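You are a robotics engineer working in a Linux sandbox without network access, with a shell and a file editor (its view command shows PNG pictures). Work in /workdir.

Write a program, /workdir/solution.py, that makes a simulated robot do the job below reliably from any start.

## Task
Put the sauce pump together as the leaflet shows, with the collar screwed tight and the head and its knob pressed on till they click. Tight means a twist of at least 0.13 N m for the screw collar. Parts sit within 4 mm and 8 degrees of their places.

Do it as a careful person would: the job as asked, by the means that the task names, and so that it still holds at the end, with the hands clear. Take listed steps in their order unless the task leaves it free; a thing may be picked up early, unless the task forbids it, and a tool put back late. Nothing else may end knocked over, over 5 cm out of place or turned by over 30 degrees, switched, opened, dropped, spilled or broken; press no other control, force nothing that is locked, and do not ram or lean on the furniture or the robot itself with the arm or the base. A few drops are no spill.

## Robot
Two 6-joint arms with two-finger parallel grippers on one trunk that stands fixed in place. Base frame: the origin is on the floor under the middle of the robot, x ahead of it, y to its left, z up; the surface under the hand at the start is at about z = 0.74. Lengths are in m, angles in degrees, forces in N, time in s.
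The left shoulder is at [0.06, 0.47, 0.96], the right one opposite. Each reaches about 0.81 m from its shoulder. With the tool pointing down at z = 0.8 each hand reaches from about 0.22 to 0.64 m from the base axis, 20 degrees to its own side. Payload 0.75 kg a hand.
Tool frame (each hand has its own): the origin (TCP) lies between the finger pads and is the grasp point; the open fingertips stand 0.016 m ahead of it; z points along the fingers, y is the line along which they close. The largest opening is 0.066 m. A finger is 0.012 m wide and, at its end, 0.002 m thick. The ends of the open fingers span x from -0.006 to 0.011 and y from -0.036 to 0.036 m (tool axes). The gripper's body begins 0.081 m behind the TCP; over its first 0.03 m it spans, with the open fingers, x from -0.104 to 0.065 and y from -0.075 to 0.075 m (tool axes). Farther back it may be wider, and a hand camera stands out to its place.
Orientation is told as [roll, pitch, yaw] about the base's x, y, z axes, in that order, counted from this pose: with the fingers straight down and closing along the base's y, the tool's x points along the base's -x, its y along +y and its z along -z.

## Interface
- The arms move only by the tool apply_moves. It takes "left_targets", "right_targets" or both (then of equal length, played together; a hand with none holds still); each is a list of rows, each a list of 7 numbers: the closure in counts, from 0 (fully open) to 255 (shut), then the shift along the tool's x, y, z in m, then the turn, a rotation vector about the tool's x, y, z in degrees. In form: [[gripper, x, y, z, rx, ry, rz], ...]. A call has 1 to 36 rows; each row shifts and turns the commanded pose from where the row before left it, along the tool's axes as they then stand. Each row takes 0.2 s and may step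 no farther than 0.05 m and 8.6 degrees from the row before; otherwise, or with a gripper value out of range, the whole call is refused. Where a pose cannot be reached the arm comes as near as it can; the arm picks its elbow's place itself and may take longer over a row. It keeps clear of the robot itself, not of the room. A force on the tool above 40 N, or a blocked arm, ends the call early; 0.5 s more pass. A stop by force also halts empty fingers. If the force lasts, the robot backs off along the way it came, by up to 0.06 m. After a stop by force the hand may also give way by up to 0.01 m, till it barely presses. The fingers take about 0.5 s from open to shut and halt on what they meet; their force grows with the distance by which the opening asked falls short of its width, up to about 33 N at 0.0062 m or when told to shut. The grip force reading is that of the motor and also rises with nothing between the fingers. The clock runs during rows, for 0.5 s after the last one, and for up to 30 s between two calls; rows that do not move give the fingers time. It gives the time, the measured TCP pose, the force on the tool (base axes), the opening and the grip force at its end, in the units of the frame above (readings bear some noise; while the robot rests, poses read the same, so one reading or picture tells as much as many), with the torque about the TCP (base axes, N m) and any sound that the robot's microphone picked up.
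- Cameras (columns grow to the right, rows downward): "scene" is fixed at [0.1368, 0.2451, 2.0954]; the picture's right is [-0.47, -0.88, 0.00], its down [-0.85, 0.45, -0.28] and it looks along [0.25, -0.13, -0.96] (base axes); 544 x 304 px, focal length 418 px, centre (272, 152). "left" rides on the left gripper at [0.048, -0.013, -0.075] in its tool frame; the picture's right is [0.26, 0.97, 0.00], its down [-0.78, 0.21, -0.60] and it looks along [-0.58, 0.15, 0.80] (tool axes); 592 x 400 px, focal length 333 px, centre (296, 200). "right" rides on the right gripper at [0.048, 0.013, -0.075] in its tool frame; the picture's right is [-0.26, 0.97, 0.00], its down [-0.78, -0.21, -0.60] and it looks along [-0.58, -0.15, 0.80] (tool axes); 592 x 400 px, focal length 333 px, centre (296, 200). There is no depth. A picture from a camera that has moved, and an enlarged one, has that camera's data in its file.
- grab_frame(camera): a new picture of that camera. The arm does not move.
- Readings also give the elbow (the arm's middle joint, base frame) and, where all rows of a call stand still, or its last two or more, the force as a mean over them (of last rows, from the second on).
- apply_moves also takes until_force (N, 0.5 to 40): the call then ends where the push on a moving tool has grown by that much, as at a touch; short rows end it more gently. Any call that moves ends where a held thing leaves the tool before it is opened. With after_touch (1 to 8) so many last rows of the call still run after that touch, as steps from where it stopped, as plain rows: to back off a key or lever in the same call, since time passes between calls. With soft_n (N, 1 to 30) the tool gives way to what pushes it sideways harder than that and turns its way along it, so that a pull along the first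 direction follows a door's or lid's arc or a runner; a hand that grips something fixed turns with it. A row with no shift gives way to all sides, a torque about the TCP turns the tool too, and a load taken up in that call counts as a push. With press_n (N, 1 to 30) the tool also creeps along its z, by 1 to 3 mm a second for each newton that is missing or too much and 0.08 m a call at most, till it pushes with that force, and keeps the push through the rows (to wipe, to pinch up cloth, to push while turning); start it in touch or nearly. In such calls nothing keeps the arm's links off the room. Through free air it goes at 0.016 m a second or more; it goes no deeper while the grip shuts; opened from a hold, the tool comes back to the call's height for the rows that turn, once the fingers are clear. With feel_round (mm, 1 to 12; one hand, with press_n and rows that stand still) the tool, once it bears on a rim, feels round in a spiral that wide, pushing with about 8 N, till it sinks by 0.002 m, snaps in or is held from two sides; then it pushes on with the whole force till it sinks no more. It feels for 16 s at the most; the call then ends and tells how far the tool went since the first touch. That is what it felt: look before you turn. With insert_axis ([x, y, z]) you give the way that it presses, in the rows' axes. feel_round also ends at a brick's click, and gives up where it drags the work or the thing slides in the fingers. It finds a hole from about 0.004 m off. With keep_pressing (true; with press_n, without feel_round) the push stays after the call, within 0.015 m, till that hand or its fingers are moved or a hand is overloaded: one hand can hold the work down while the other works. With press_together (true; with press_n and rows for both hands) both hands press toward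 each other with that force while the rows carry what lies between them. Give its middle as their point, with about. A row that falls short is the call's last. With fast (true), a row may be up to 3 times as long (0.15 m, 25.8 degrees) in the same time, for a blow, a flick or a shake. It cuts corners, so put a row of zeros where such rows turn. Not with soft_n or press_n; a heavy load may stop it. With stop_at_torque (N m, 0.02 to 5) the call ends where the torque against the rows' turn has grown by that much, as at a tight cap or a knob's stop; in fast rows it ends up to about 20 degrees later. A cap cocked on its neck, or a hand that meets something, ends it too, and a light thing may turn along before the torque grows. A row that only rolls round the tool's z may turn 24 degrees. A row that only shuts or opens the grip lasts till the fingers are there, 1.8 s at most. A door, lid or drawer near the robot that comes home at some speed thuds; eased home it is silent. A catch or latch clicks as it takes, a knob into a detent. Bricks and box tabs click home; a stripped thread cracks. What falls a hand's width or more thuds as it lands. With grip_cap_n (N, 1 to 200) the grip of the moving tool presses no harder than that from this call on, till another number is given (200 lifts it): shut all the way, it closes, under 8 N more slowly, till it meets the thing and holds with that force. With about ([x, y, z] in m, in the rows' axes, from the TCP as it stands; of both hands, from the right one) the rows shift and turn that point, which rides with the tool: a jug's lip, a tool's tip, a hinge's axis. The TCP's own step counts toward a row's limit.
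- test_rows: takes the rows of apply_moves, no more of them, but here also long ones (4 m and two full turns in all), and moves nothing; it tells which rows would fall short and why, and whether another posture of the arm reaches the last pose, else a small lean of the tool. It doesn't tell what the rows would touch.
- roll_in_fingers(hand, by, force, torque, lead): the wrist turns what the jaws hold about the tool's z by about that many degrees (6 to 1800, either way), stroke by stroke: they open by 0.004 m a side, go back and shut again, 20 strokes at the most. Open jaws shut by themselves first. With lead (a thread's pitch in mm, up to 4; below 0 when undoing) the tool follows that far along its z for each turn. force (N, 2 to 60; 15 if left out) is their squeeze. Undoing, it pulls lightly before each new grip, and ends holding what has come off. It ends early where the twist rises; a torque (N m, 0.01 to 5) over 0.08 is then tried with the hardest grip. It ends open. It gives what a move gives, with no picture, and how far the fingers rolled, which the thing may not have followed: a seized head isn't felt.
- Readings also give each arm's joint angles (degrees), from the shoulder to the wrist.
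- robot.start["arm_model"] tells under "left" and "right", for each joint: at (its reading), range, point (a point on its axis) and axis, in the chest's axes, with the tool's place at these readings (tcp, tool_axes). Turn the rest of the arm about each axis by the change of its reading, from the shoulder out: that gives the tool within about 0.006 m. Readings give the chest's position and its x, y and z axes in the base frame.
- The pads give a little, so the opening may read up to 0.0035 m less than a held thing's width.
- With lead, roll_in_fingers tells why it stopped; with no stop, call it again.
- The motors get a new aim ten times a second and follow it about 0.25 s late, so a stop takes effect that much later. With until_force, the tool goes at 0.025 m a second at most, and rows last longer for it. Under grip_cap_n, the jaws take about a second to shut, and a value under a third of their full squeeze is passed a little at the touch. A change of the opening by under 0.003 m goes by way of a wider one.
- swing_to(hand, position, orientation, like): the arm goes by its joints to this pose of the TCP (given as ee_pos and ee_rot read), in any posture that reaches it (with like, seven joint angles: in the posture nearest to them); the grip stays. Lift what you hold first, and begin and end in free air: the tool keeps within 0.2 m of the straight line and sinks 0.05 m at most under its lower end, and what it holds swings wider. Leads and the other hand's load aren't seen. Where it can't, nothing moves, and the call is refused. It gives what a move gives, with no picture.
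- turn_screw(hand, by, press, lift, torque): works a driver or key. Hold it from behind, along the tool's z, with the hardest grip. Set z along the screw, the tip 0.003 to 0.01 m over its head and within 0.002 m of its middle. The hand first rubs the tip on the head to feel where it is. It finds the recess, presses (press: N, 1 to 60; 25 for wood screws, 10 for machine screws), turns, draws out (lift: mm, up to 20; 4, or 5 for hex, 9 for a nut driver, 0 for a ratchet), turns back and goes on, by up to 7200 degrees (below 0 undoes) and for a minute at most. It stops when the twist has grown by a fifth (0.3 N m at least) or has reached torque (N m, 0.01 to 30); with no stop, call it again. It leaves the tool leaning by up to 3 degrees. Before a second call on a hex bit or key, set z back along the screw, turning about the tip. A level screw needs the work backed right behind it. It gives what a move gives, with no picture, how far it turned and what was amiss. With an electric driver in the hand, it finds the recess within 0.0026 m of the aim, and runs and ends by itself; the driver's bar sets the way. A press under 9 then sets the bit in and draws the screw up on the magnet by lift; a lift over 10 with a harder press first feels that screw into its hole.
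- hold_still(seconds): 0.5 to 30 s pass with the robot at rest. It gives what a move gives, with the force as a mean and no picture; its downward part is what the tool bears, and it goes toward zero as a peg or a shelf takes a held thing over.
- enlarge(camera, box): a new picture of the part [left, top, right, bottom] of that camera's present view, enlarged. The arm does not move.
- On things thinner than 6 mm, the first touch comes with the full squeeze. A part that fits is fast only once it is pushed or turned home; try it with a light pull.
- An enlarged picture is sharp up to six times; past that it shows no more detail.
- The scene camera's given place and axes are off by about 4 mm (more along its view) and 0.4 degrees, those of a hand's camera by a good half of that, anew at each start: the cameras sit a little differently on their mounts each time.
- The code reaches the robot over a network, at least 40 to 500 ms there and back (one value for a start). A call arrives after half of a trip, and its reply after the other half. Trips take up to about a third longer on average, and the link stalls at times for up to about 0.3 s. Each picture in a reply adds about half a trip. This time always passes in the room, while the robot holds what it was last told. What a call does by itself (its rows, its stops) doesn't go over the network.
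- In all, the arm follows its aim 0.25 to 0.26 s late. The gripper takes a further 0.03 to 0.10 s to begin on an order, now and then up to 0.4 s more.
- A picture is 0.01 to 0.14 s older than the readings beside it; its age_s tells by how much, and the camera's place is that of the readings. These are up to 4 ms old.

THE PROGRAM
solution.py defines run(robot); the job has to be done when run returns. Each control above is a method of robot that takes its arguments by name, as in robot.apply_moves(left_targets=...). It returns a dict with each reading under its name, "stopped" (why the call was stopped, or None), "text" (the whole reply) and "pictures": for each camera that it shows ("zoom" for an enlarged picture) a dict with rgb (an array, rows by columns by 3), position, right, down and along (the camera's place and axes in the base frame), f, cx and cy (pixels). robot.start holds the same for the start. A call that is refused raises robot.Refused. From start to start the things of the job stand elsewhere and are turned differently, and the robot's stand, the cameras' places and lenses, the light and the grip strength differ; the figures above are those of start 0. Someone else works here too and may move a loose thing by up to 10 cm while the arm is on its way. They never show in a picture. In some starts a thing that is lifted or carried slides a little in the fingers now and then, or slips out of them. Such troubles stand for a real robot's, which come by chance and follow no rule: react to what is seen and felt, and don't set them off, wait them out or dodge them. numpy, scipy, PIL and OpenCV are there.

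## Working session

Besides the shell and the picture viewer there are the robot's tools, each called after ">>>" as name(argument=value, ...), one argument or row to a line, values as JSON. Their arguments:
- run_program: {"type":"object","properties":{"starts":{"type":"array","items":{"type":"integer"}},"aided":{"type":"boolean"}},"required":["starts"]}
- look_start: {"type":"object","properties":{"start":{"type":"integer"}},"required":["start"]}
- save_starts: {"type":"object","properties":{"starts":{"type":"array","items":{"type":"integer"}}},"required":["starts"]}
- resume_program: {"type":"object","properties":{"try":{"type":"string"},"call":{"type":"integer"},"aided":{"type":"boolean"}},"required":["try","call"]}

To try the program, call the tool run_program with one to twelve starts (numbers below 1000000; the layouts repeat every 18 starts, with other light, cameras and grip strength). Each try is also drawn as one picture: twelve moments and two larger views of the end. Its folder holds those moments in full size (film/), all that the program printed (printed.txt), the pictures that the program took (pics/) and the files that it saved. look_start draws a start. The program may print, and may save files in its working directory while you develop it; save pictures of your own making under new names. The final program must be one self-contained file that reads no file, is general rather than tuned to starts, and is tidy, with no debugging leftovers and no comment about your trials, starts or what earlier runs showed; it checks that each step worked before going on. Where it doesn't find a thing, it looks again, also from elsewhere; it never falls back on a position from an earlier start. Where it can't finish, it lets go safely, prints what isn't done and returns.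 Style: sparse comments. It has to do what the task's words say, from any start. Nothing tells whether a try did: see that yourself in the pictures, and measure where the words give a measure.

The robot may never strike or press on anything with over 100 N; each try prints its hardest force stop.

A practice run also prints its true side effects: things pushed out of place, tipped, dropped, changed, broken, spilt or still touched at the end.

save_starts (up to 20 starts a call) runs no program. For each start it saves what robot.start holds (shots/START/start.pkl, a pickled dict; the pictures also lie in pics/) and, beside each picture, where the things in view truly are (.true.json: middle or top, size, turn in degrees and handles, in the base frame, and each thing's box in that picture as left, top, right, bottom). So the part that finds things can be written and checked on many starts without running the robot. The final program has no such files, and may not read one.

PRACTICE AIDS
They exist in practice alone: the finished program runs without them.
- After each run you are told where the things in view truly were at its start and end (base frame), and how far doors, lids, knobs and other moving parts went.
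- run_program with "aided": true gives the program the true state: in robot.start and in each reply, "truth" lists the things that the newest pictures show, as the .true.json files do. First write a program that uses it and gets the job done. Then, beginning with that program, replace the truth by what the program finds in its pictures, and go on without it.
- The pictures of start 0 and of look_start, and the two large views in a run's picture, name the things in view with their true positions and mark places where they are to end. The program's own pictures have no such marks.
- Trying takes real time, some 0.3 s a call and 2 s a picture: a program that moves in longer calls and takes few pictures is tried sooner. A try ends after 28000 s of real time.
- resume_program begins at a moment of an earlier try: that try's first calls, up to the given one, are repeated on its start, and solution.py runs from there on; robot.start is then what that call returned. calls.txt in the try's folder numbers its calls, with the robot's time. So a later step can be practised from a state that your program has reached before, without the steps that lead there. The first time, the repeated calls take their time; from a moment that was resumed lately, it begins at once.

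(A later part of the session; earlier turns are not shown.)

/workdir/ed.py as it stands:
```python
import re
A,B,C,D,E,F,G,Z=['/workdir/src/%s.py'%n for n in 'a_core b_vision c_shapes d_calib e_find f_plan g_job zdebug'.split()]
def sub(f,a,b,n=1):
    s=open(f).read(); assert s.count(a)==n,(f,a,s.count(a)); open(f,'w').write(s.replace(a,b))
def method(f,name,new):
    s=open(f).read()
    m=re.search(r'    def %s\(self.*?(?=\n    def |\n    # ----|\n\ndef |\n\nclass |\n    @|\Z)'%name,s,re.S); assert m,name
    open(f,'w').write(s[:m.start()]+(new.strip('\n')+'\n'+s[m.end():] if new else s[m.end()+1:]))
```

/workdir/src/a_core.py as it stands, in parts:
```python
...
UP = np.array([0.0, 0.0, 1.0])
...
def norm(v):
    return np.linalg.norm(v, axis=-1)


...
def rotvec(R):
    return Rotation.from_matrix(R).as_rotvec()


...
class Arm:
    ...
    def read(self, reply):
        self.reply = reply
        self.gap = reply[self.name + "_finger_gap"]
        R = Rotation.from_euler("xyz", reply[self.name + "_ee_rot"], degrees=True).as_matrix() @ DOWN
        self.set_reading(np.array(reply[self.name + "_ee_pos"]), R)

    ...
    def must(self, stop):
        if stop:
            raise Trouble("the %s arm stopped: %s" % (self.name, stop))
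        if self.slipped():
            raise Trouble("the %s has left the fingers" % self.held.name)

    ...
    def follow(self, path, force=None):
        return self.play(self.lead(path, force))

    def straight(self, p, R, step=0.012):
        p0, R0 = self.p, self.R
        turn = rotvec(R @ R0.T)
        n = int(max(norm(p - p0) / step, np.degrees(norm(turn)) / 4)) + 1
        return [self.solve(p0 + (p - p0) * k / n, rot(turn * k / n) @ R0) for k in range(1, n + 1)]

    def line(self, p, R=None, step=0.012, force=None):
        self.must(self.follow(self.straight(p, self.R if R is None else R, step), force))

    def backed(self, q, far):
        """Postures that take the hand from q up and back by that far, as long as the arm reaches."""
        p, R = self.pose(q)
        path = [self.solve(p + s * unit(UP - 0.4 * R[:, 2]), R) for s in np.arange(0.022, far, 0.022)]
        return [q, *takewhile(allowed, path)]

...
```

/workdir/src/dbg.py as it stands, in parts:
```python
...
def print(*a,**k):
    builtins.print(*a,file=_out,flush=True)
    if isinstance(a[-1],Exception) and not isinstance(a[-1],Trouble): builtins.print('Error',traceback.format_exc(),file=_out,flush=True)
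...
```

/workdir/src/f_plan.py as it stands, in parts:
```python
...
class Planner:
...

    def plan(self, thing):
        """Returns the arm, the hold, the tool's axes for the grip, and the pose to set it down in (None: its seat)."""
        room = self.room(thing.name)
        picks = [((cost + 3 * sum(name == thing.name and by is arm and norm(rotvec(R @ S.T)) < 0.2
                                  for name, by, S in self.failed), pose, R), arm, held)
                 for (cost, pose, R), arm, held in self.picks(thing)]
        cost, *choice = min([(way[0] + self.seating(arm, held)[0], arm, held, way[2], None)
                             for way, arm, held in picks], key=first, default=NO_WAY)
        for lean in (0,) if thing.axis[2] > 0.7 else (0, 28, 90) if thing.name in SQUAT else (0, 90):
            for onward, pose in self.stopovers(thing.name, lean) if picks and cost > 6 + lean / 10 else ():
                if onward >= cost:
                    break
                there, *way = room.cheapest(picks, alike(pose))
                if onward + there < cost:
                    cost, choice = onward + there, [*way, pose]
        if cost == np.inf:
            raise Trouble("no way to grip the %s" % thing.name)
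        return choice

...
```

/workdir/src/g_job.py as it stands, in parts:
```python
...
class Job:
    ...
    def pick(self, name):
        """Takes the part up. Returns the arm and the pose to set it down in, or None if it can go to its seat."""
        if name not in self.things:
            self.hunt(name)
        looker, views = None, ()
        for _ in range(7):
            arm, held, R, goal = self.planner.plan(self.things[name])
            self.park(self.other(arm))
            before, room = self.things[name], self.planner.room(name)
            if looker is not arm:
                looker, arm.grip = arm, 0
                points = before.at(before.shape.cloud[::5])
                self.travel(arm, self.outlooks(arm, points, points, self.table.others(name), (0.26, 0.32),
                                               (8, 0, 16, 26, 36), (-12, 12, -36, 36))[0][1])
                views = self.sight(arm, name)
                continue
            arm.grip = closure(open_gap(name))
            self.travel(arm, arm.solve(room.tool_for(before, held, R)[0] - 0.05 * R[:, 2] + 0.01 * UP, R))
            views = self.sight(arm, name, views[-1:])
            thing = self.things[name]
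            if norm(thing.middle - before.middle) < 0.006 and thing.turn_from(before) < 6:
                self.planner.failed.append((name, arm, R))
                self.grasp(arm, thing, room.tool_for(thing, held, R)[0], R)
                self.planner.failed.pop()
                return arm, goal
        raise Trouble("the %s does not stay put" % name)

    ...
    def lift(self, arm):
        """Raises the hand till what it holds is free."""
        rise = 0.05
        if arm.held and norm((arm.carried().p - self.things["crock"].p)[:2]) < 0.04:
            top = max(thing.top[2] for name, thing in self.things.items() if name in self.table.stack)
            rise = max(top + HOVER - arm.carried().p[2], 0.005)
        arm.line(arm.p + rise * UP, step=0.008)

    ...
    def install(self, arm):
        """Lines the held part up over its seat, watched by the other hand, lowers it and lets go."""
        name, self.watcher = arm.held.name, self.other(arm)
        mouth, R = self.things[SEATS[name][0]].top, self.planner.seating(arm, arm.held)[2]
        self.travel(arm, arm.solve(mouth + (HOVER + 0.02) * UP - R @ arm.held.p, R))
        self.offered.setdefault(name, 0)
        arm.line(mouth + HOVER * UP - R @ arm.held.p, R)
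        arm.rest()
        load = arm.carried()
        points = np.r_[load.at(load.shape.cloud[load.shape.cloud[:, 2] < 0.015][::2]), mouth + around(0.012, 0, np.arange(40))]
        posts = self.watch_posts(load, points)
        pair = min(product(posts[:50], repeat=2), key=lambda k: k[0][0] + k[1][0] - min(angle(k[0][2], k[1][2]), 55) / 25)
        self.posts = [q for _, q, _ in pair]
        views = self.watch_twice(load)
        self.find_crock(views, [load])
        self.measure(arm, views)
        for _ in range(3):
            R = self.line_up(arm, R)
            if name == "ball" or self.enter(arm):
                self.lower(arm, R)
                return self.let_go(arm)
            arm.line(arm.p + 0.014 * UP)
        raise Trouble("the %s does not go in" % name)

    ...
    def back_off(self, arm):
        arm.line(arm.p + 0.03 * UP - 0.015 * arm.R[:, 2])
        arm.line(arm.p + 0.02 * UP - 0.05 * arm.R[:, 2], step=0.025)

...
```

```bash
cd /workdir && cat > an70.py <<'E'
exec(open('dev.py').read())
import pickle
L=pickle.load(open('runs/053_start400/log.pkl','rb'))
for i,(n,k,r) in list(enumerate(L))[354:]:
    if 'left_ee_pos' in r: print(i+1,n,r['left_ee_pos'],r['left_ee_rot'],r['left_joint angles'],r['left_finger_gap'],r['stopped'])
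E
python3 an70.py | tail -14; cat dev.py | head -60
```

```text
362 apply_moves [0.5029, 0.1113, 0.9891] [0.0, -31.3, -116.6] [28.5, 46.7, 0.0, 36.1, 31.4, 95.1, -84.7] 0.0288 None
365 apply_moves [0.5027, 0.1122, 0.9803] [-0.5, -31.7, -116.4] [28.3, 46.7, 0.0, 38.0, 31.8, 94.0, -85.7] 0.0288 None
366 apply_moves [0.5021, 0.1125, 0.9766] [-0.1, -31.7, -116.8] [28.3, 45.9, 0.0, 40.1, 31.7, 92.6, -86.6] 0.0288 None
367 apply_moves [0.5032, 0.1123, 0.9784] [0.0, -31.6, -116.3] [28.3, 45.9, 0.0, 39.8, 31.6, 92.6, -86.1] 0.0288 None
369 apply_moves [0.503, 0.1123, 0.9779] [-0.1, -31.6, -116.3] [28.3, 45.9, 0.0, 40.0, 31.6, 92.6, -86.1] 0.0288 None
372 apply_moves [0.5024, 0.1125, 0.9665] [-1.5, -31.4, -115.5] [28.4, 46.8, 0.0, 40.3, 31.4, 92.4, -86.1] 0.0288 None
373 apply_moves [0.5027, 0.1118, 0.9621] [1.4, -32.0, -117.2] [28.3, 44.6, 0.0, 45.5, 32.0, 88.0, -89.2] 0.0288 None
374 apply_moves [0.5029, 0.1135, 0.9603] [1.1, -31.6, -117.5] [28.2, 44.7, 0.0, 45.4, 31.6, 88.4, -89.5] 0.0288 None
375 apply_moves [0.5031, 0.114, 0.9597] [1.2, -31.1, -117.7] [28.3, 44.8, 0.0, 45.3, 31.0, 88.4, -89.5] 0.0288 None
376 apply_moves [0.5029, 0.1143, 0.9551] [1.0, -29.7, -117.8] [28.7, 45.0, 0.0, 45.3, 29.6, 88.3, -89.3] 0.0288 None
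377 apply_moves [0.5028, 0.1138, 0.9553] [1.1, -29.7, -117.8] [28.8, 45.0, 0.0, 45.3, 29.7, 88.2, -89.3] 0.0288 None
378 apply_moves [0.5032, 0.1136, 0.9565] [1.3, -29.7, -117.9] [28.8, 45.0, 0.0, 45.0, 29.6, 88.3, -89.3] 0.0497 None
379 apply_moves [0.5039, 0.1198, 0.9966] [0.8, -29.4, -117.9] [28.3, 45.9, 0.0, 35.5, 29.5, 96.5, -85.4] 0.0497 None
380 apply_moves [0.5042, 0.1196, 0.995] [0.6, -29.4, -117.7] [28.3, 46.0, 0.0, 35.6, 29.5, 96.4, -85.4] 0.066 None
import glob,json,pickle,time,sys,os
for f in sorted(glob.glob('/workdir/src/[a-y]_*.py')): exec(compile(open(f).read(),f,'exec'))
from PIL import Image
from util import mont
np.set_printoptions(precision=4,suppress=True,linewidth=170)
def mm(v): return '('+' '.join('%.1f'%x for x in np.ravel(v)*1000)+')'
def picture(a):
    r,n=a.split(':'); f=glob.glob('/workdir/runs/%s*/pics/%s*.png'%(r,n))[0]
    j=json.load(open(f[:-4]+'.json')); j['rgb']=np.array(Image.open(f).convert('RGB')); return j
def draw(view,things,pose=None,k=1,others=(),edges=False):
    im=(255*np.clip(view.rgb/255,0,1)**.7).astype(np.uint8)
    im=cv2.resize(im,None,fx=k,fy=k,interpolation=cv2.INTER_CUBIC)
    eye=(pose or (view.p,))[0]
    for t in things:
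        X,T,_=t.edges(eye,max(4/k/view.scale(t.middle),.0005),[o for o in [*things,*others] if o is not t])
        X=X[view.sees(X)]
        for u in view.project(X,pose): 
            if abs(u).max()<5000: cv2.circle(im,tuple(((u+.5)*k*16-8).round().astype(int).tolist()),14,(255,255,0),-1,cv2.LINE_AA,4)
    return im
class Data:
    def __init__(s,d):
        s.dir=d; s.views=pickle.load(open(d+'/views.pkl','rb'))
        fs=sorted(f for f in glob.glob(d+'/pics/*.png') if '/000_' not in f); assert len(fs)==len(s.views),(len(fs),len(s.views))
        for v,f in zip(s.views,fs): v['file']=f
        s.truth=s.views[0]['truth']
        for v in s.views[1:]:
            for k,t in v.get('truth',{}).items(): s.truth.setdefault(k,t)
        s.board=np.array(s.truth['board']['centre'][:2]+[0.])
        s.arms={}
        for n in ('left','right'):
            a=Arm.__new__(Arm)
            class Rb: start={n+'_finger_gap':.066,n+'_ee_rot':[0,0,0],n+'_ee_pos':[.35,0.2*(1 if n=='left' else -1),1.],'pictures':{k:s.pic(d+'/pics/000_%s.png'%k) for k in (n,'scene')}}
            s.arms[n]=Arm(Rb,n)
    def pic(s,f):
        j=json.load(open(f[:-4]+'.json')); j['rgb']=np.array(Image.open(f).convert('RGB')); return j
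    def view(s,v):
        a=s.arms[v['arm']]; p=s.pic(v['file'])
        if a.gain is None: a.gain=colour_gain(p['rgb'])
        w=View(p,a.gain); w.q=v['q']; w.gap=v['gap']; w.p,w.R=a.camera(w.q); w.hands=[Hand(a.side,*a.pose(w.q),v['gap'],2)]; w.doubt=np.array([1,1,.8,.2,.2,.2]); w.truth=v['truth']
        return w
    def of(s,arm,tag): return [s.view(v) for v in s.views if v.get('arm')==arm and v['tag']==tag]
    def scene(s):
        p=s.pic(s.views[0]['file']); g=colour_gain(p['rgb']); rgb=cv2.resize(p['rgb'],None,fx=4,fy=4)
        for v in s.views:
            if v['tag']=='tile':
                x,y=v['box']; t=s.pic(v['file']); rgb[4*y:4*y+304,4*x:4*x+544]=t['rgb']
        return View(dict(p,rgb=rgb,f=4*p['f'],cx=4*p['cx'],cy=4*p['cy']),g)
def true(t):
    n=t['name'].split()[-1]; h=SHAPES[n].height; R=spin(2,t['yaw']-(90 if n=='head' else 0)); c=np.array(t['centre'])
    return Thing(n,c-R@[.033*(n=='head'),0,t['size'][2]/2],R)
DIRS=sorted(glob.glob('/workdir/runs/02[56]_*'),key=lambda d:int(d.split('start')[-1]))
def crop(v,t,size,px=250,others=()):
    c=v.project(t.middle); h=size*v.scale(t.middle)/2; k=px/2/h
    w=View.__new__(View); w.__dict__=dict(v.__dict__); w.rgb=cv2.warpAffine(v.rgb,np.array([[k,0,px/2-k*c[0]],[0,k,px/2-k*c[1]]]),(px,px),flags=cv2.INTER_CUBIC); w.f=v.f*k; w.centre=px/2+k*(v.centre-c)
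    return draw(w,[t,*others])
def both(n=7):
    a,b=[pickle.load(open('/tmp/ims%d.pkl'%k,'rb')) for k in (0,1)]; mont((a[0]+b[0])[:35],n,'pics/m1.png',labels=a[1]+b[1])

class Replay:
    """r=Replay('032_start0'); r.view(K) ; r.at(call) -> table with things"""
```

```bash
cd /workdir && python3 - <<'E'
from ed import *
sub(A,'''    def backed(self, q, far):''','''    def retreat(self, shift, step=0.012):
        """Moves the hand by that shift, or by as much of it as the arm reaches."""
        path = [*takewhile(allowed, self.straight(self.p + shift, self.R, step))]
        if path:
            self.must(self.follow(path))

    def backed(self, q, far):''')
sub(G,'''        arm.line(arm.p + rise * UP, step=0.008)''','''        arm.retreat(rise * UP, 0.008)''')
sub(G,'''        arm.line(arm.p + 0.03 * UP - 0.015 * arm.R[:, 2])
        arm.line(arm.p + 0.02 * UP - 0.05 * arm.R[:, 2], step=0.025)''','''        arm.retreat(0.03 * UP - 0.015 * arm.R[:, 2])
        arm.retreat(0.02 * UP - 0.05 * arm.R[:, 2], 0.02)''')
sub(G,'''            arm.line(arm.p + 0.014 * UP)''','''            arm.retreat(0.014 * UP)''')
sub(G,'''        for _ in range(7):
            arm, held, R, goal = self.planner.plan(self.things[name])''','''        for k in range(7):
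            arm, held, R, goal = self.planner.plan(self.things[name], looker, k)''')
sub(F,'''    def plan(self, thing):
        """Returns the arm, the hold, the tool's axes for the grip, and the pose to set it down in (None: its seat)."""
        room = self.room(thing.name)
        picks = [((cost + 3 * sum(name == thing.name and by is arm and norm(rotvec(R @ S.T)) < 0.2
                                  for name, by, S in self.failed), pose, R), arm, held)
                 for (cost, pose, R), arm, held in self.picks(thing)]''','''    def plan(self, thing, favourite, favour):
        """Returns the arm, the hold, the tool's axes for the grip, and the pose to set it down in (None: its seat)."""
        def penalty(arm, R):
            return favour * (arm is not favourite) + 3 * sum(
                name == thing.name and by is arm and norm(rotvec(R @ S.T)) < 0.2 for name, by, S in self.failed)

        room = self.room(thing.name)
        picks = [((cost + penalty(arm, R), pose, R), arm, held) for (cost, pose, R), arm, held in self.picks(thing)]''')
E
cat src/e_find.py; sed -n 95,274p src/c_shapes.py
```

```text
# ---------------------------------------------------------------- finding things

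def first(pair):
    return pair[0]


def scan(view, thing, shifts, others=()):
    """For each shift: how much of the thing shows its colour, less how much of its surroundings does."""
    inside, outside, eye = [], [], thing.own(view.p)
    step = 0.002 + thing.shape.size / 10
    P, _, N, _ = map(np.concatenate, zip(*[e for p in thing.shape.pieces for e in p.edges(eye, step)]))
    sight = unit(P - eye)
    P = P + 0.003 * unit(N - sight * (N * sight).sum(1)[:, None])
    rim = thing.at(P[~thing.shape.hides(P + sight * 2 * thing.shape.size, eye)])
    rim = rim[view.sees(rim)]
    for colour, P, N in thing.shape.skins:
        X, N = thing.at(P), N @ thing.R.T
        sight = unit(view.p - X)
        facing = (N * sight).sum(1)
        shows = facing > 0.3
        if colour == "chrome":
            colour, shows = "pale", shows & (2 * facing * N[:, 2] - sight[:, 2] > 0.1)
        X = (X + 0.0005 * N)[shows]
        X = X[unhidden(X, view.p, [thing, *others]) & view.sees(X)]
        for samples, points in ((inside, X[::len(X) // 80 + 1]), (outside, rim)):
            samples.append(view.at(view.likeness(colour), view.project(points + shifts[:, None])))
    inside, outside = np.concatenate(inside, 1), np.max(outside, 0)
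    return inside.sum(1) / max(inside.shape[1], 5) - 0.6 * outside.sum(1) / max(outside.shape[1], 5)


def wrong_side(view, knob):
    """Whether the knob shows its dark hole where this pose has the dome, or the other way round."""
    eye = knob.own(view.p)
    level = 0.017 * (eye[2] > 0)
    X = [knob.at(P) for P in (level * UP + grid(0.006, 0.001, np.eye(3)[:2]), around(0.012, level, np.arange(20)))]
    middle, ring = (view.at(view.rgb[..., 0], view.project(points)) for points in X)
    hole = np.percentile(middle, 10) < 0.7 * np.median(ring)
    return abs(unit(eye)[2]) > 0.45 and view.sees(X[0]).all() and hole == (eye[2] > 0)


def lies(name):
    """The ways in which a part can lie on a flat surface, the usual one first."""
    def all_round(R, span=360):
        return [spin(2, yaw) @ R for yaw in range(0, span, 12)]

    upright, upturned, lying = [np.eye(3)], [spin(0, 180)], all_round(spin(1, 90))
    return {"crock": [upright], "ball": [upright],
            "barrel": [upright, all_round(spin(1, 85.8))],
            "spring": [upright, all_round(spin(1, 90), 180)],
            "plunger": [upright, all_round(spin(1, 94.2))],
            "collar": [upright, upturned, lying, all_round(spin(1, 116.7))],
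            "head": [all_round(np.eye(3)), all_round(spin(1, 8) @ spin(0, 90)),
                     all_round(spin(1, 8) @ spin(0, -90)), all_round(spin(1, 10) @ spin(0, 180))],
            "knob": [upright, upturned, lying]}[name]


class Table:
    """The board on the table, and what is known to stand there."""

    def __init__(self, board):
        self.board, self.things, self.stack = board, {}, ["crock"]
        self.mistaken, self.bare = [], []

    def beyond(self, X):
        """How far points lie outside the board's long and short edges."""
        return abs((X[..., :2] - self.board[:2]) @ spin(2, self.board[2])[:2, :2]) - BOARD_HALF

    def height(self, X):
        return np.where(self.beyond(X).max(-1) < 0, BOARD_Z, TABLE_Z)

    def set_down(self, thing):
        X = thing.at(thing.shape.corners)
        return thing.moved(UP * (self.height(X) - X[:, 2]).max())

    def settled(self, thing):
        """How a part that is let go in this pose comes to rest."""
        R = frame(thing.axis).T @ thing.R if thing.axis[2] > 0.7 else thing.R
        return self.set_down(Thing(thing.name, thing.middle - R @ thing.shape.middle, R))

    def straddles(self, thing):
        """Whether it may be tipped over the board's edge."""
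        cloud = thing.at(thing.shape.cloud)
        return self.beyond(cloud).max(1).min() < 0.002 and self.beyond(cloud.mean(0)).max() > -0.005

    def doubt(self, thing, shift=4):
        """How far the pose of a thing that rests here may be off."""
        if self.straddles(thing):
            return [shift, shift, 3, 8, 8, 8]
        lean = 0.3 if thing.axis[2] > 0.999 else 4
        return [shift, shift, 0.5 + lean / 3, lean, lean, 8]

    def leanings(self, thing):
        """The thing as it is and, at the board's edge, also tipped over that edge."""
        guesses = [thing]
        if self.straddles(thing) and thing.name != "ball":
            k = self.beyond(thing.middle).argmax()
            outward = spin(2, self.board[2])[:, k] * np.sign(thing.middle[k] - self.board[k])
            guesses += [self.set_down(thing.moved(0, rot(np.cross(UP, outward) * np.radians(tip)), thing.middle))
                        for tip in (8, 16, 28)]
        return guesses

    def note(self, thing):
        """Keeps a thing's new pose; what is built on the crock goes along with it."""
        if thing.name == "crock" and "crock" in self.things:
            shift = (thing.p - self.things["crock"].p) * [1, 1, 0]
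            self.things.update({n: t.moved(shift) for n, t in self.things.items() if n in self.stack})
        else:
            self.things[thing.name] = thing

    def others(self, name):
        return [thing for thing in self.things.values() if thing.name != name]

    def confirm(self, views, guesses, doubt=None):
        """Fits each guess to the pictures, and the best once more from all round. Returns its merit and pose."""
        def tried(guess):
            others = self.others(guess.name)
            (thing,), (share,) = fit(views, [(guess, guess.middle, self.doubt(guess) if doubt is None else doubt)], others)
            colour = np.mean([scan(view, thing, np.zeros((1, 3)), others)[0] for view in views])
            whole = max(view.sees(thing.at(thing.shape.cloud)).mean() for view in views)
            faint = doubt is not None and thing.shape.pieces[-1].colour in ("chrome", "pale")
            if doubt is None and thing.name == "knob" and wrong_side(views[-1], thing):
                share *= 0.4
            return share * max(colour, 0.5 * faint) ** 0.5 * min(1, whole + 0.4), thing

        best = max(map(tried, guesses), key=first, default=(0, None))
        if best[0] > 0.2:
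            best = max([best] + [tried(best[1].moved(around(0.002, 0, k * np.pi / 3))) for k in range(6)], key=first)
        return best

    def best_shift(self, view, thing, half, step):
        shifts = grid(half, step, np.eye(3)[:2])
        shifts[:, 2] = self.height(thing.middle + shifts) - thing.at(thing.shape.corners)[:, 2].min()
        score = scan(view, thing, shifts)
        score *= np.where(self.beyond(thing.middle + shifts)[:, 1] > 0.015, 0.6, 1)
        for name, spot in self.mistaken:
            score[norm(thing.middle + shifts - spot) < 0.02] *= 0.3 if name == thing.name else 1
        return score.max(), thing.moved(shifts[score.argmax()])

    def search(self, view, name, spots):
        """Looks for a part round the spots, in every way that it can lie. Returns the best find's merit and pose."""
        shape, best = SHAPES[name], (0, None)
        colour = view.likeness(shape.pieces[0].colour.replace("chrome", "pale"))
        cell = grid(0.048, 0.002, np.eye(3)[:2]) + UP * np.array([0, 0.02, 0.6 * shape.height])[:, None, None]
        spots = [spot for spot in spots if (view.at(colour, view.project(spot + cell)) > 0.7).sum(1).max() > 8]
        for lie in lies(name):
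            peaks = [self.best_shift(view, self.set_down(Thing(name, spot - R @ shape.middle, R)), 0.04, 0.004)
                     for spot in spots for R in lie]
            chosen, guesses = [], []
            for score, thing in sorted(peaks, key=first, reverse=True):
                if score > 0.12 and sum(norm(thing.middle - other.middle) < 0.04 for other in chosen) < min(len(lie) + 1, 4):
                    chosen.append(thing)
            for thing in chosen[:10]:
                turned = [thing.moved(0, spin(2, yaw), thing.middle) for yaw in (0, -3, 3, -6, 6)[:len(lie)]]
                guesses += self.leanings(max((self.best_shift(view, t, 0.005, 0.001) for t in turned), key=first)[1])
            merit, thing = self.confirm([view], guesses)
            sight = unit(thing.middle - view.p) if thing else -UP
            if sight[2] > -0.8:  # A slanting view leaves the distance in doubt.
                step = (0.001 + shape.size / 40) * sight * [1, 1, 0] / sight[2]
                merit, thing = self.confirm([view], [self.set_down(thing.moved(k * step)) for k in range(-4, 5)])
            best = max(best, (merit * (1 if best[1] is None else 0.9), thing), key=first)
            if best[0] > 0.62:
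                break
        return best

    def blank(self, view, thing):
        """Takes a thing's colours out of a picture, so that nothing else is found there."""
        hull = cv2.convexHull(view.project(thing.at(thing.shape.corners)).round().astype(np.int32))
        for colour in ("red", "blue", "black", "cream", "pale"):
            cv2.fillConvexPoly(view.likeness(colour), hull, 0)

    def spots(self):
        return [np.array([self.board[0] + x, self.board[1] + y, BOARD_Z])
                for x in np.arange(-0.26, 0.15, 0.08) for y in np.arange(-0.4, 0.41, 0.08)]

    def find_bare(self, view):
        """Notes the patches of the board on which nothing shows."""
        r, g, b = cv2.split(view.rgb)
        green = (g - r > 0.04 * (g + r)) & (g > b)
        spots = np.append(self.board[:2], BOARD_Z) + grid(0.36, 0.02, np.eye(3)[:2])
        patch = grid(0.033, 0.003, np.eye(3)[:2])
        self.bare = [spot for spot in spots[self.beyond(spots).max(1) < -0.035]
                     if view.at(green, view.project(spot + patch)).mean() > 0.97]

    def holds(self, P):
        return np.any([p.holds(P) for p in self.pieces], 0)

    def hides(self, P, eye):
        d = unit(eye - P)
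        mid = ((self.middle - P) * d).sum(1)
        half = self.size ** 2 - norm(P + d * mid[:, None] - self.middle) ** 2
        half = np.sqrt(np.maximum(half, 0))
        near, hidden = (half > 0) & (mid + half > 0), np.zeros(len(P), bool)
        first, last = np.maximum(mid - half, 0)[near, None], (mid + half)[near, None]
        s = first + (last - first) * np.linspace(0.03, 1, 48) ** 1.5
        hidden[near] = self.holds(P[near, None] + d[near, None] * s[..., None]).any(1)
        return hidden


SHAPES = {
    "crock": Shape(Turned([(0, 0), (57, 0), (59.8, 5), (60, 62), (57.2, 76), (23.4, 84.6), (24.15, 108), (17.5, 108),
                           (16.3, 106.8), (16.3, 4), (0, 4)], "cream", (4, 5, 6, 8))),
    "barrel": Shape(Turned([(0, 0), (15.8, 0.6), (15.8, 92), (22.5, 92), (22.5, 96), (15.8, 96), (15.8, 112),
                            (13.5, 112), (12.8, 4), (0, 4)], "pale", (1, 3, 4, 5, 6, 7))),
    "ball": Shape(Ball(8, "blue")),
    "spring": Shape(Turned([(8.9, 0), (11.3, 0), (11.3, 60), (8.9, 60)], "pale", (0, 1, 2, 3), rough=4.4)),
    "plunger": Shape(Turned([(0, 0), (12, 0.3), (12, 17.6), (0, 17.6)], "black", (1, 2)),
                     Turned([(0, 17), (6, 17), (6, 99), (5, 100), (0, 100)], "chrome", (3,))),
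    "collar": Shape(Turned([(24.5, 0), (29, 0), (29, 24.6), (21, 24.6), (21, 40.5), (19.5, 42), (6.9, 42),
                            (6.9, 37), (24.5, 21)], "black", (0, 1, 2, 3, 5, 6))),
    "head": Shape(Turned([(6, 0), (15, 0), (15, 26), (5, 26), (5, 35), (4, 36), (0, 36), (0, 17), (6, 17)],
                         "chrome", (0, 1, 2, 3, 5)),
                  Turned([(0, 0), (4.2, 0), (4.2, 55), (0, 55)], "chrome", base=(14, 0, 20.4), axis=(1, 0, 0)),
                  Turned([(0, 0), (4.2, 0), (4.2, 13), (0, 13)], "chrome", (2,), base=(69.5, 0, 21), axis=(2, 0, -3))),
    "knob": Shape(Turned([(5, 0), (20, 0), (20, 14.8), (12, 19.3), (0, 20.3), (0, 10), (5, 10)], "red", (0, 1, 2))),
}


class Thing:
    """A part at a pose."""

    def __init__(self, name, p, R=np.eye(3)):
        self.name, self.shape = name, SHAPES[name]
        self.p, self.R = np.array(p, float), R

    def at(self, P):
        return self.p + P @ self.R.T

    def own(self, X):
        return (X - self.p) @ self.R

    def moved(self, shift=0, turn=np.eye(3), about=0):
        return Thing(self.name, about + turn @ (self.p - about) + shift, turn @ self.R)

    def turn_from(self, other):
        """The angle between two poses, as far as it shows."""
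        return max(angle(self.R[:, k], other.R[:, k]) for k in {"head": (0, 2)}.get(self.name, (2,)))

    @property
    def axis(self):
        return self.R[:, 2]

    @property
    def middle(self):
        return self.at(self.shape.middle)

    @property
    def top(self):
        return self.at(2 * self.shape.middle)

    def edges(self, eye, step, others=()):
        """Edge points that show from eye, their tangents and their roughness."""
        P, T, N, rough = map(np.concatenate, zip(*[e for p in self.shape.pieces for e in p.edges(self.own(eye), step)]))
        clear = unhidden(self.at(P + 0.0005 * N), eye, [self, *others])
        return self.at(P[clear]), T[clear] @ self.R.T, rough[clear]


def unhidden(X, eye, things):
    clear = np.ones(len(X), bool)
    for thing in things:
        clear[clear] = ~thing.shape.hides(thing.own(X[clear]), thing.own(eye))
    return clear


def box(x, y, z):
    return [(a, b, c) for a in x for b in y for c in z]


FINGER = np.array(box((-4.8, 4.8), (0, 2.2), (16,)) + box((-31,), (7, 20), (-58,)) + box((13,), (0, 18), (-20,))
                  + box((24,), (0, 32), (-42, -66)) + box((-25,), (7, 20), (-70,)))
CAMERA = box((65,), (-24, -2), (-80,)) + box((46, 54), (-24, -2), (-69, -92)) + box((18,), (-17, -9), (-78, -86))
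HAND_PIECES = [np.array(corners) / 1000 for corners in (
    FINGER, FINGER * [1, -1, 1], box((-25, 18), (-74, 74), (-70, -97)), box((-32, 28), (-35, 35), (-97, -230)),
    box((-115, -30), (-25, 25), (-88, -135)), CAMERA)]
HAND_PLANES = np.array([np.resize(np.unique(ConvexHull(c).equations.round(6), axis=0), (16, 4)) for c in HAND_PIECES])
HAND_SPREAD = np.array([0.5, -0.5, 0, 0, 0, 0])


class Hand:
    """The room that a gripper takes up."""

    def __init__(self, side, p, R, gap, pieces=6):
        self.p, self.R, self.gap, self.pieces = p, R, gap, pieces
        self.axes = R * [1, side, 1]

    def corners(self):
        spread = [c + [0, k * self.gap, 0] for c, k in zip(HAND_PIECES, HAND_SPREAD)]
        return self.p + np.concatenate(spread) @ self.axes.T

    def cloud(self):
        pieces = np.split(self.corners(), np.cumsum([len(c) for c in HAND_PIECES])[:-1])
        return np.concatenate([(c + (c[:, None] - c) * s).reshape(-1, 3) for c in pieces for s in (0.15, 0.4)])

    def beyond(self, X):
        planes = HAND_PLANES[:self.pieces]
        offset = planes[..., 3] - planes[..., 1] * HAND_SPREAD[:self.pieces, None] * self.gap
        return ((X - self.p) @ self.axes @ planes[..., :3].reshape(-1, 3).T).reshape(-1, *offset.shape) + offset

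    def distance(self, X):
        return self.beyond(X).max(2).min(initial=1.0)

    def hides(self, X, eye, margin):
        a, b = self.beyond(X) - margin, self.beyond(eye) - margin
        s = a / (a - b + 1e-12)
        return (np.where(b < a, s, 0).max(2) < np.where(b < a, 1, s).min(2).clip(max=1)).any(1)


# ---------------------------------------------------------------- fitting

def match(view, thing, reach, others=(), pose=None):
    """Model edge points with the picture's edges nearest to them: point, pixel, normal, strength."""
    eye = pose[0] if pose else view.p
    scale = view.scale(thing.middle)
    X, T, rough = thing.edges(eye, max(3 / scale, 0.001), others)
    seen = view.sees(X)
    found = [(X[k], *view.edges_near(X[k], T[k], max(reach * scale, 2), period, pose))
             for period in set(rough[seen]) for k in [seen & (rough == period)]]
    return [np.concatenate(column) for column in zip(*found)] if seen.sum() > 5 else None


def fit(views, loose, others=(), reaches=(0.002, 0.0015, 0.001)):
    """Moves things, and the cameras a little, till the models lie on the pictures' edges.

    loose holds (thing, pivot, doubt): how far, in mm and degrees, it may be off along and about the base's axes.
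    Returns the things and, for each, the share of its edge that was found."""
    doubt = np.concatenate([d for _, _, d in loose] + [v.doubt for v in views])
    doubt = doubt * np.tile([0.001] * 3 + [np.pi / 180] * 3, len(doubt) // 6)
    x = np.zeros(len(doubt))

    def placed():
        d = (x * doubt).reshape(-1, 6)
        return ([t.moved(k[:3], rot(k[3:]), pivot) for (t, pivot, _), k in zip(loose, d)],
                [(v.p + k[:3], rot(k[3:]) @ v.R) for v, k in zip(views, d[len(loose):])])

    for reach in reaches:
        things, poses = placed()
        rows, share = [], np.zeros((len(loose), 2))
        for i, thing in enumerate(things):
            pivot = loose[i][1] + (x * doubt)[6 * i:6 * i + 3]
            for j, (view, (eye, R)) in enumerate(zip(views, poses)):
                found = match(view, thing, reach, [*things[:i], *things[i + 1:], *others], (eye, R))
                if found is None:
                    continue
                X, u, n, strength = found
                D, scale = (X - eye) @ R, view.scale(thing.middle)
                noise = np.hypot(0.4, 0.00012 * scale)
                error = ((view.project(X, (eye, R)) - u) * n).sum(1) / noise
                pull = np.c_[n, -(n * D[:, :2]).sum(1) / D[:, 2]] @ R.T * view.f / D[:, 2:] / noise
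                J = np.zeros((len(X), len(x) // 6, 6))
                J[:, i] = np.c_[pull, np.cross(X - pivot, pull)]
                J[:, len(loose) + j] = -np.c_[pull, np.cross(X - eye, pull)]
                rows.append((J.reshape(len(X), -1) * doubt, error, strength * min(1, 30 / len(X)),
                             np.full(len(X), max(reach * scale / noise / 4, 1.2))))
                share[i] += [(strength / (1 + (error / 3) ** 4)).sum(), len(X)]
        if not rows:
            break
        J, error, weight, width = map(np.concatenate, zip(*rows))
        step = np.zeros(len(x))
        for ease in (3, 2, 1.4, 1, 1):
            w = weight / (1 + ((error + J @ step) / (ease * width)) ** 2) ** 2
            step = -np.linalg.solve((J.T * w) @ J + np.eye(len(x)), J.T @ (w * error) + x)
        x = x + step
    return placed()[0], share[:, 0] / np.maximum(share[:, 1], 20)
```

```bash
cd /workdir && sed -n 60,100p dev.py; cat src/dbg.py; ls shots | wc -l; python3 -c "
import pickle
s=pickle.load(open('shots/104/start.pkl','rb'))
print([(j['range']) for j in s['arm_model']['left']['joints']] if 'joints' in s['arm_model']['left'] else s['arm_model']['left'].keys())"; ls shots/104 shots/104/pics; grep -h " cal " runs/053*/dbg.txt | cut -c1-120
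```

```text
    """r=Replay('032_start0'); r.view(K) ; r.at(call) -> table with things"""
    def __init__(s,run):
        s.dir='/workdir/runs/'+run; s.views,s.snaps=pickle.load(open(s.dir+'/state.pkl','rb'))
        s.files=sorted((f for f in glob.glob(s.dir+'/pics/*.png') if '/000_' not in f),key=lambda f:int(f.split('/')[-1].split('_')[0]))
    def view(s,k):
        m=s.views[k]; f=s.files[k-1]; j=json.load(open(f[:-4]+'.json')); j['rgb']=np.array(Image.open(f).convert('RGB'))
        v=View(j,m['gain']); v.p,v.R,v.doubt=m['p'],m['R'],m['doubt']; v.hands=[Hand(*h) for h in m['hands']]; return v
    def at(s,call,label=''):
        n=[x for x in s.snaps if x['call']<=call and label in x['label']][-1]; t=Table(n['board']); t.things={a[0]:Thing(*a) for a in n['things']}; t.stack=n['stack']; t.snap=n
        t.held=next((Thing(*a['held']).moved(a['p'],a['R']) for a in n['arms'] if a['held']),None); return t
def arm_of(snap,i):
    s=snap['arms'][i]; a=Arm.__new__(Arm); a.side=1-2*i; a.name=('left','right')[i]; a.errors=s['errors']; a.mount_p=s['mount_p']
    a.lens_R=Rotation.from_matrix(spin(2,-14.8*a.side)@np.array([[0,-0.802,-0.5973],[1,0,0],[0,-0.5973,0.802]])).as_matrix(); a.lens_p=np.array([0.045,-0.0127*a.side,-0.075])
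    a.mount_R=s['R'].T@a.camera(s['q'])[1]; a.q,a.p,a.R,a.gap=s['q'],s['p'],s['R'],s['gap']; a.held=s['held'] and Thing(*s['held']); a.bias=np.zeros((2,6)); return a
def job_at(run,call,label=''):
    r=Replay(run); t=r.at(call,label); j=Job.__new__(Job); j.table=t; j.things=t.things; j.arms=[arm_of(t.snap,i) for i in (0,1)]; j.planner=Planner(t,j.arms); j.planner.front=t.snap['front']; j.r=r; return j
def over(run,k=1):
    d=pickle.load(open('/workdir/runs/%s/over%d.pkl'%(run,k),'rb')); v=View.__new__(View)
    v.rgb=d['rgb'].astype(np.float32); v.p,v.R,v.f,v.centre,v.board=d['p'],d['R'],d['f'],d['centre'],d['board']; v.doubt,v.hands,v.colours=np.zeros(6),[],{}; return v
def truths(run):
    sn=pickle.load(open('/workdir/runs/%s/state.pkl'%run,'rb'))[1]; T=sn[-1]['truth']; s0=sn[0]; c=[a for a in s0['things'] if a[0]=='crock'][0]
    off=(c[1]-true(T['crock']).p)*[1,1,0]; return {n:true(T[n]).moved(off) for n in SHAPES if n in T}


import pickle, time as _time, builtins
_out=open('dbg.txt','w')
def print(*a,**k):
    builtins.print(*a,file=_out,flush=True)
    if isinstance(a[-1],Exception) and not isinstance(a[-1],Trouble): builtins.print('Error',traceback.format_exc(),file=_out,flush=True)
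CAP=800
class Logged:
    def __init__(s,robot): s._r=robot; s.start=robot.start; s.Refused=robot.Refused; s.log=[]; s.truth={}; s.pics=0; s.note(robot.start)
    def note(s,r):
        for t in r.get('truth',[]): s.truth[t['name'].split()[-1]]=t
    def __getattr__(s,n):
        def f(**k):
            if len(s.log)>CAP: raise RuntimeError('CAP')
            try: r=getattr(s._r,n)(**k)
            except s.Refused as e: print('   REFUSED',n,e); raise
            s.log.append((n,k,{a:({c:{x:y for x,y in p.items() if x!='rgb'} for c,p in b.items()} if a=='pictures' else b) for a,b in r.items() if a!='text'}))
            s.note(r); s.pics+=len(r.get('pictures',{}))
            ex={a:b for a,b in r.items() if any(w in a for w in ('heard','reach','stopped ','short'))}
            if ex: print('   [%d]'%len(s.log),str(ex)[:130])
            return r
        return f
    def save(s): pickle.dump(s.log,open('log.pkl','wb'))
    def T(s,n): t=s.truth[n]; return '%s %s yaw %s tilt %s'%(n,t['centre'],t['yaw'],t['tilt'])
np.set_printoptions(precision=4,suppress=True,linewidth=160,)
def mm(v): return '('+' '.join('%.1f'%x for x in np.ravel(v)*1000)+')'
182
dict_keys(['at', 'range', 'point', 'axis', 'slides', 'tcp', 'tool_axes'])
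shots/104:
pics
start.pkl

shots/104/pics:
000_left.json
000_left.png
000_left.true.json
000_right.json
000_right.png
000_right.true.json
000_scene.json
000_scene.png
000_scene.true.json
[27 p18] cal left [0.28 0.38] [ 0.2  0.3 -0.6 -0.1 -2.4 -1.7]
[42 p25] cal right [0.22 0.65] [-0.4 -0.  -0.1  0.5 -0.  -0.8]
[26 p17] cal left [0.25 0.32] [-1.2 -0.1 -0.5  3.7  1.3  1.4]
[41 p24] cal right [0.24 0.62] [ 1.   0.1 -0.1 -3.8  0.4 -5.3]
[22 p13] cal left [0.23 0.47] [ 0.1  0.3 -0.1 -1.1  0.3  1.2]
[37 p20] cal right [0.24 0.17] [-0.2  0.2 -0.4  1.2  0.5 -1.4]
[25 p15] cal left [0.29 0.86] [-0.5  0.4 -0.6 -0.1 -2.4 -1.2]
[40 p22] cal right [0.26 0.22] [ 0.2 -0.1 -0.1  0.5 -0.1 -0.9]
[27 p18] cal left [0.21 0.36] [ 1.6  0.3  0.  -4.3 -0.3  2. ]
[42 p25] cal right [0.31 0.26] [-0.8 -0.1 -0.   2.4 -0.4  1.2]
[24 p15] cal left [0.21 0.64] [-0.   0.1 -0.4  0.4  1.9  1.1]
[39 p22] cal right [0.27 0.52] [-0.1 -0.5 -0.1 -0.6  1.7 -2.7]
```

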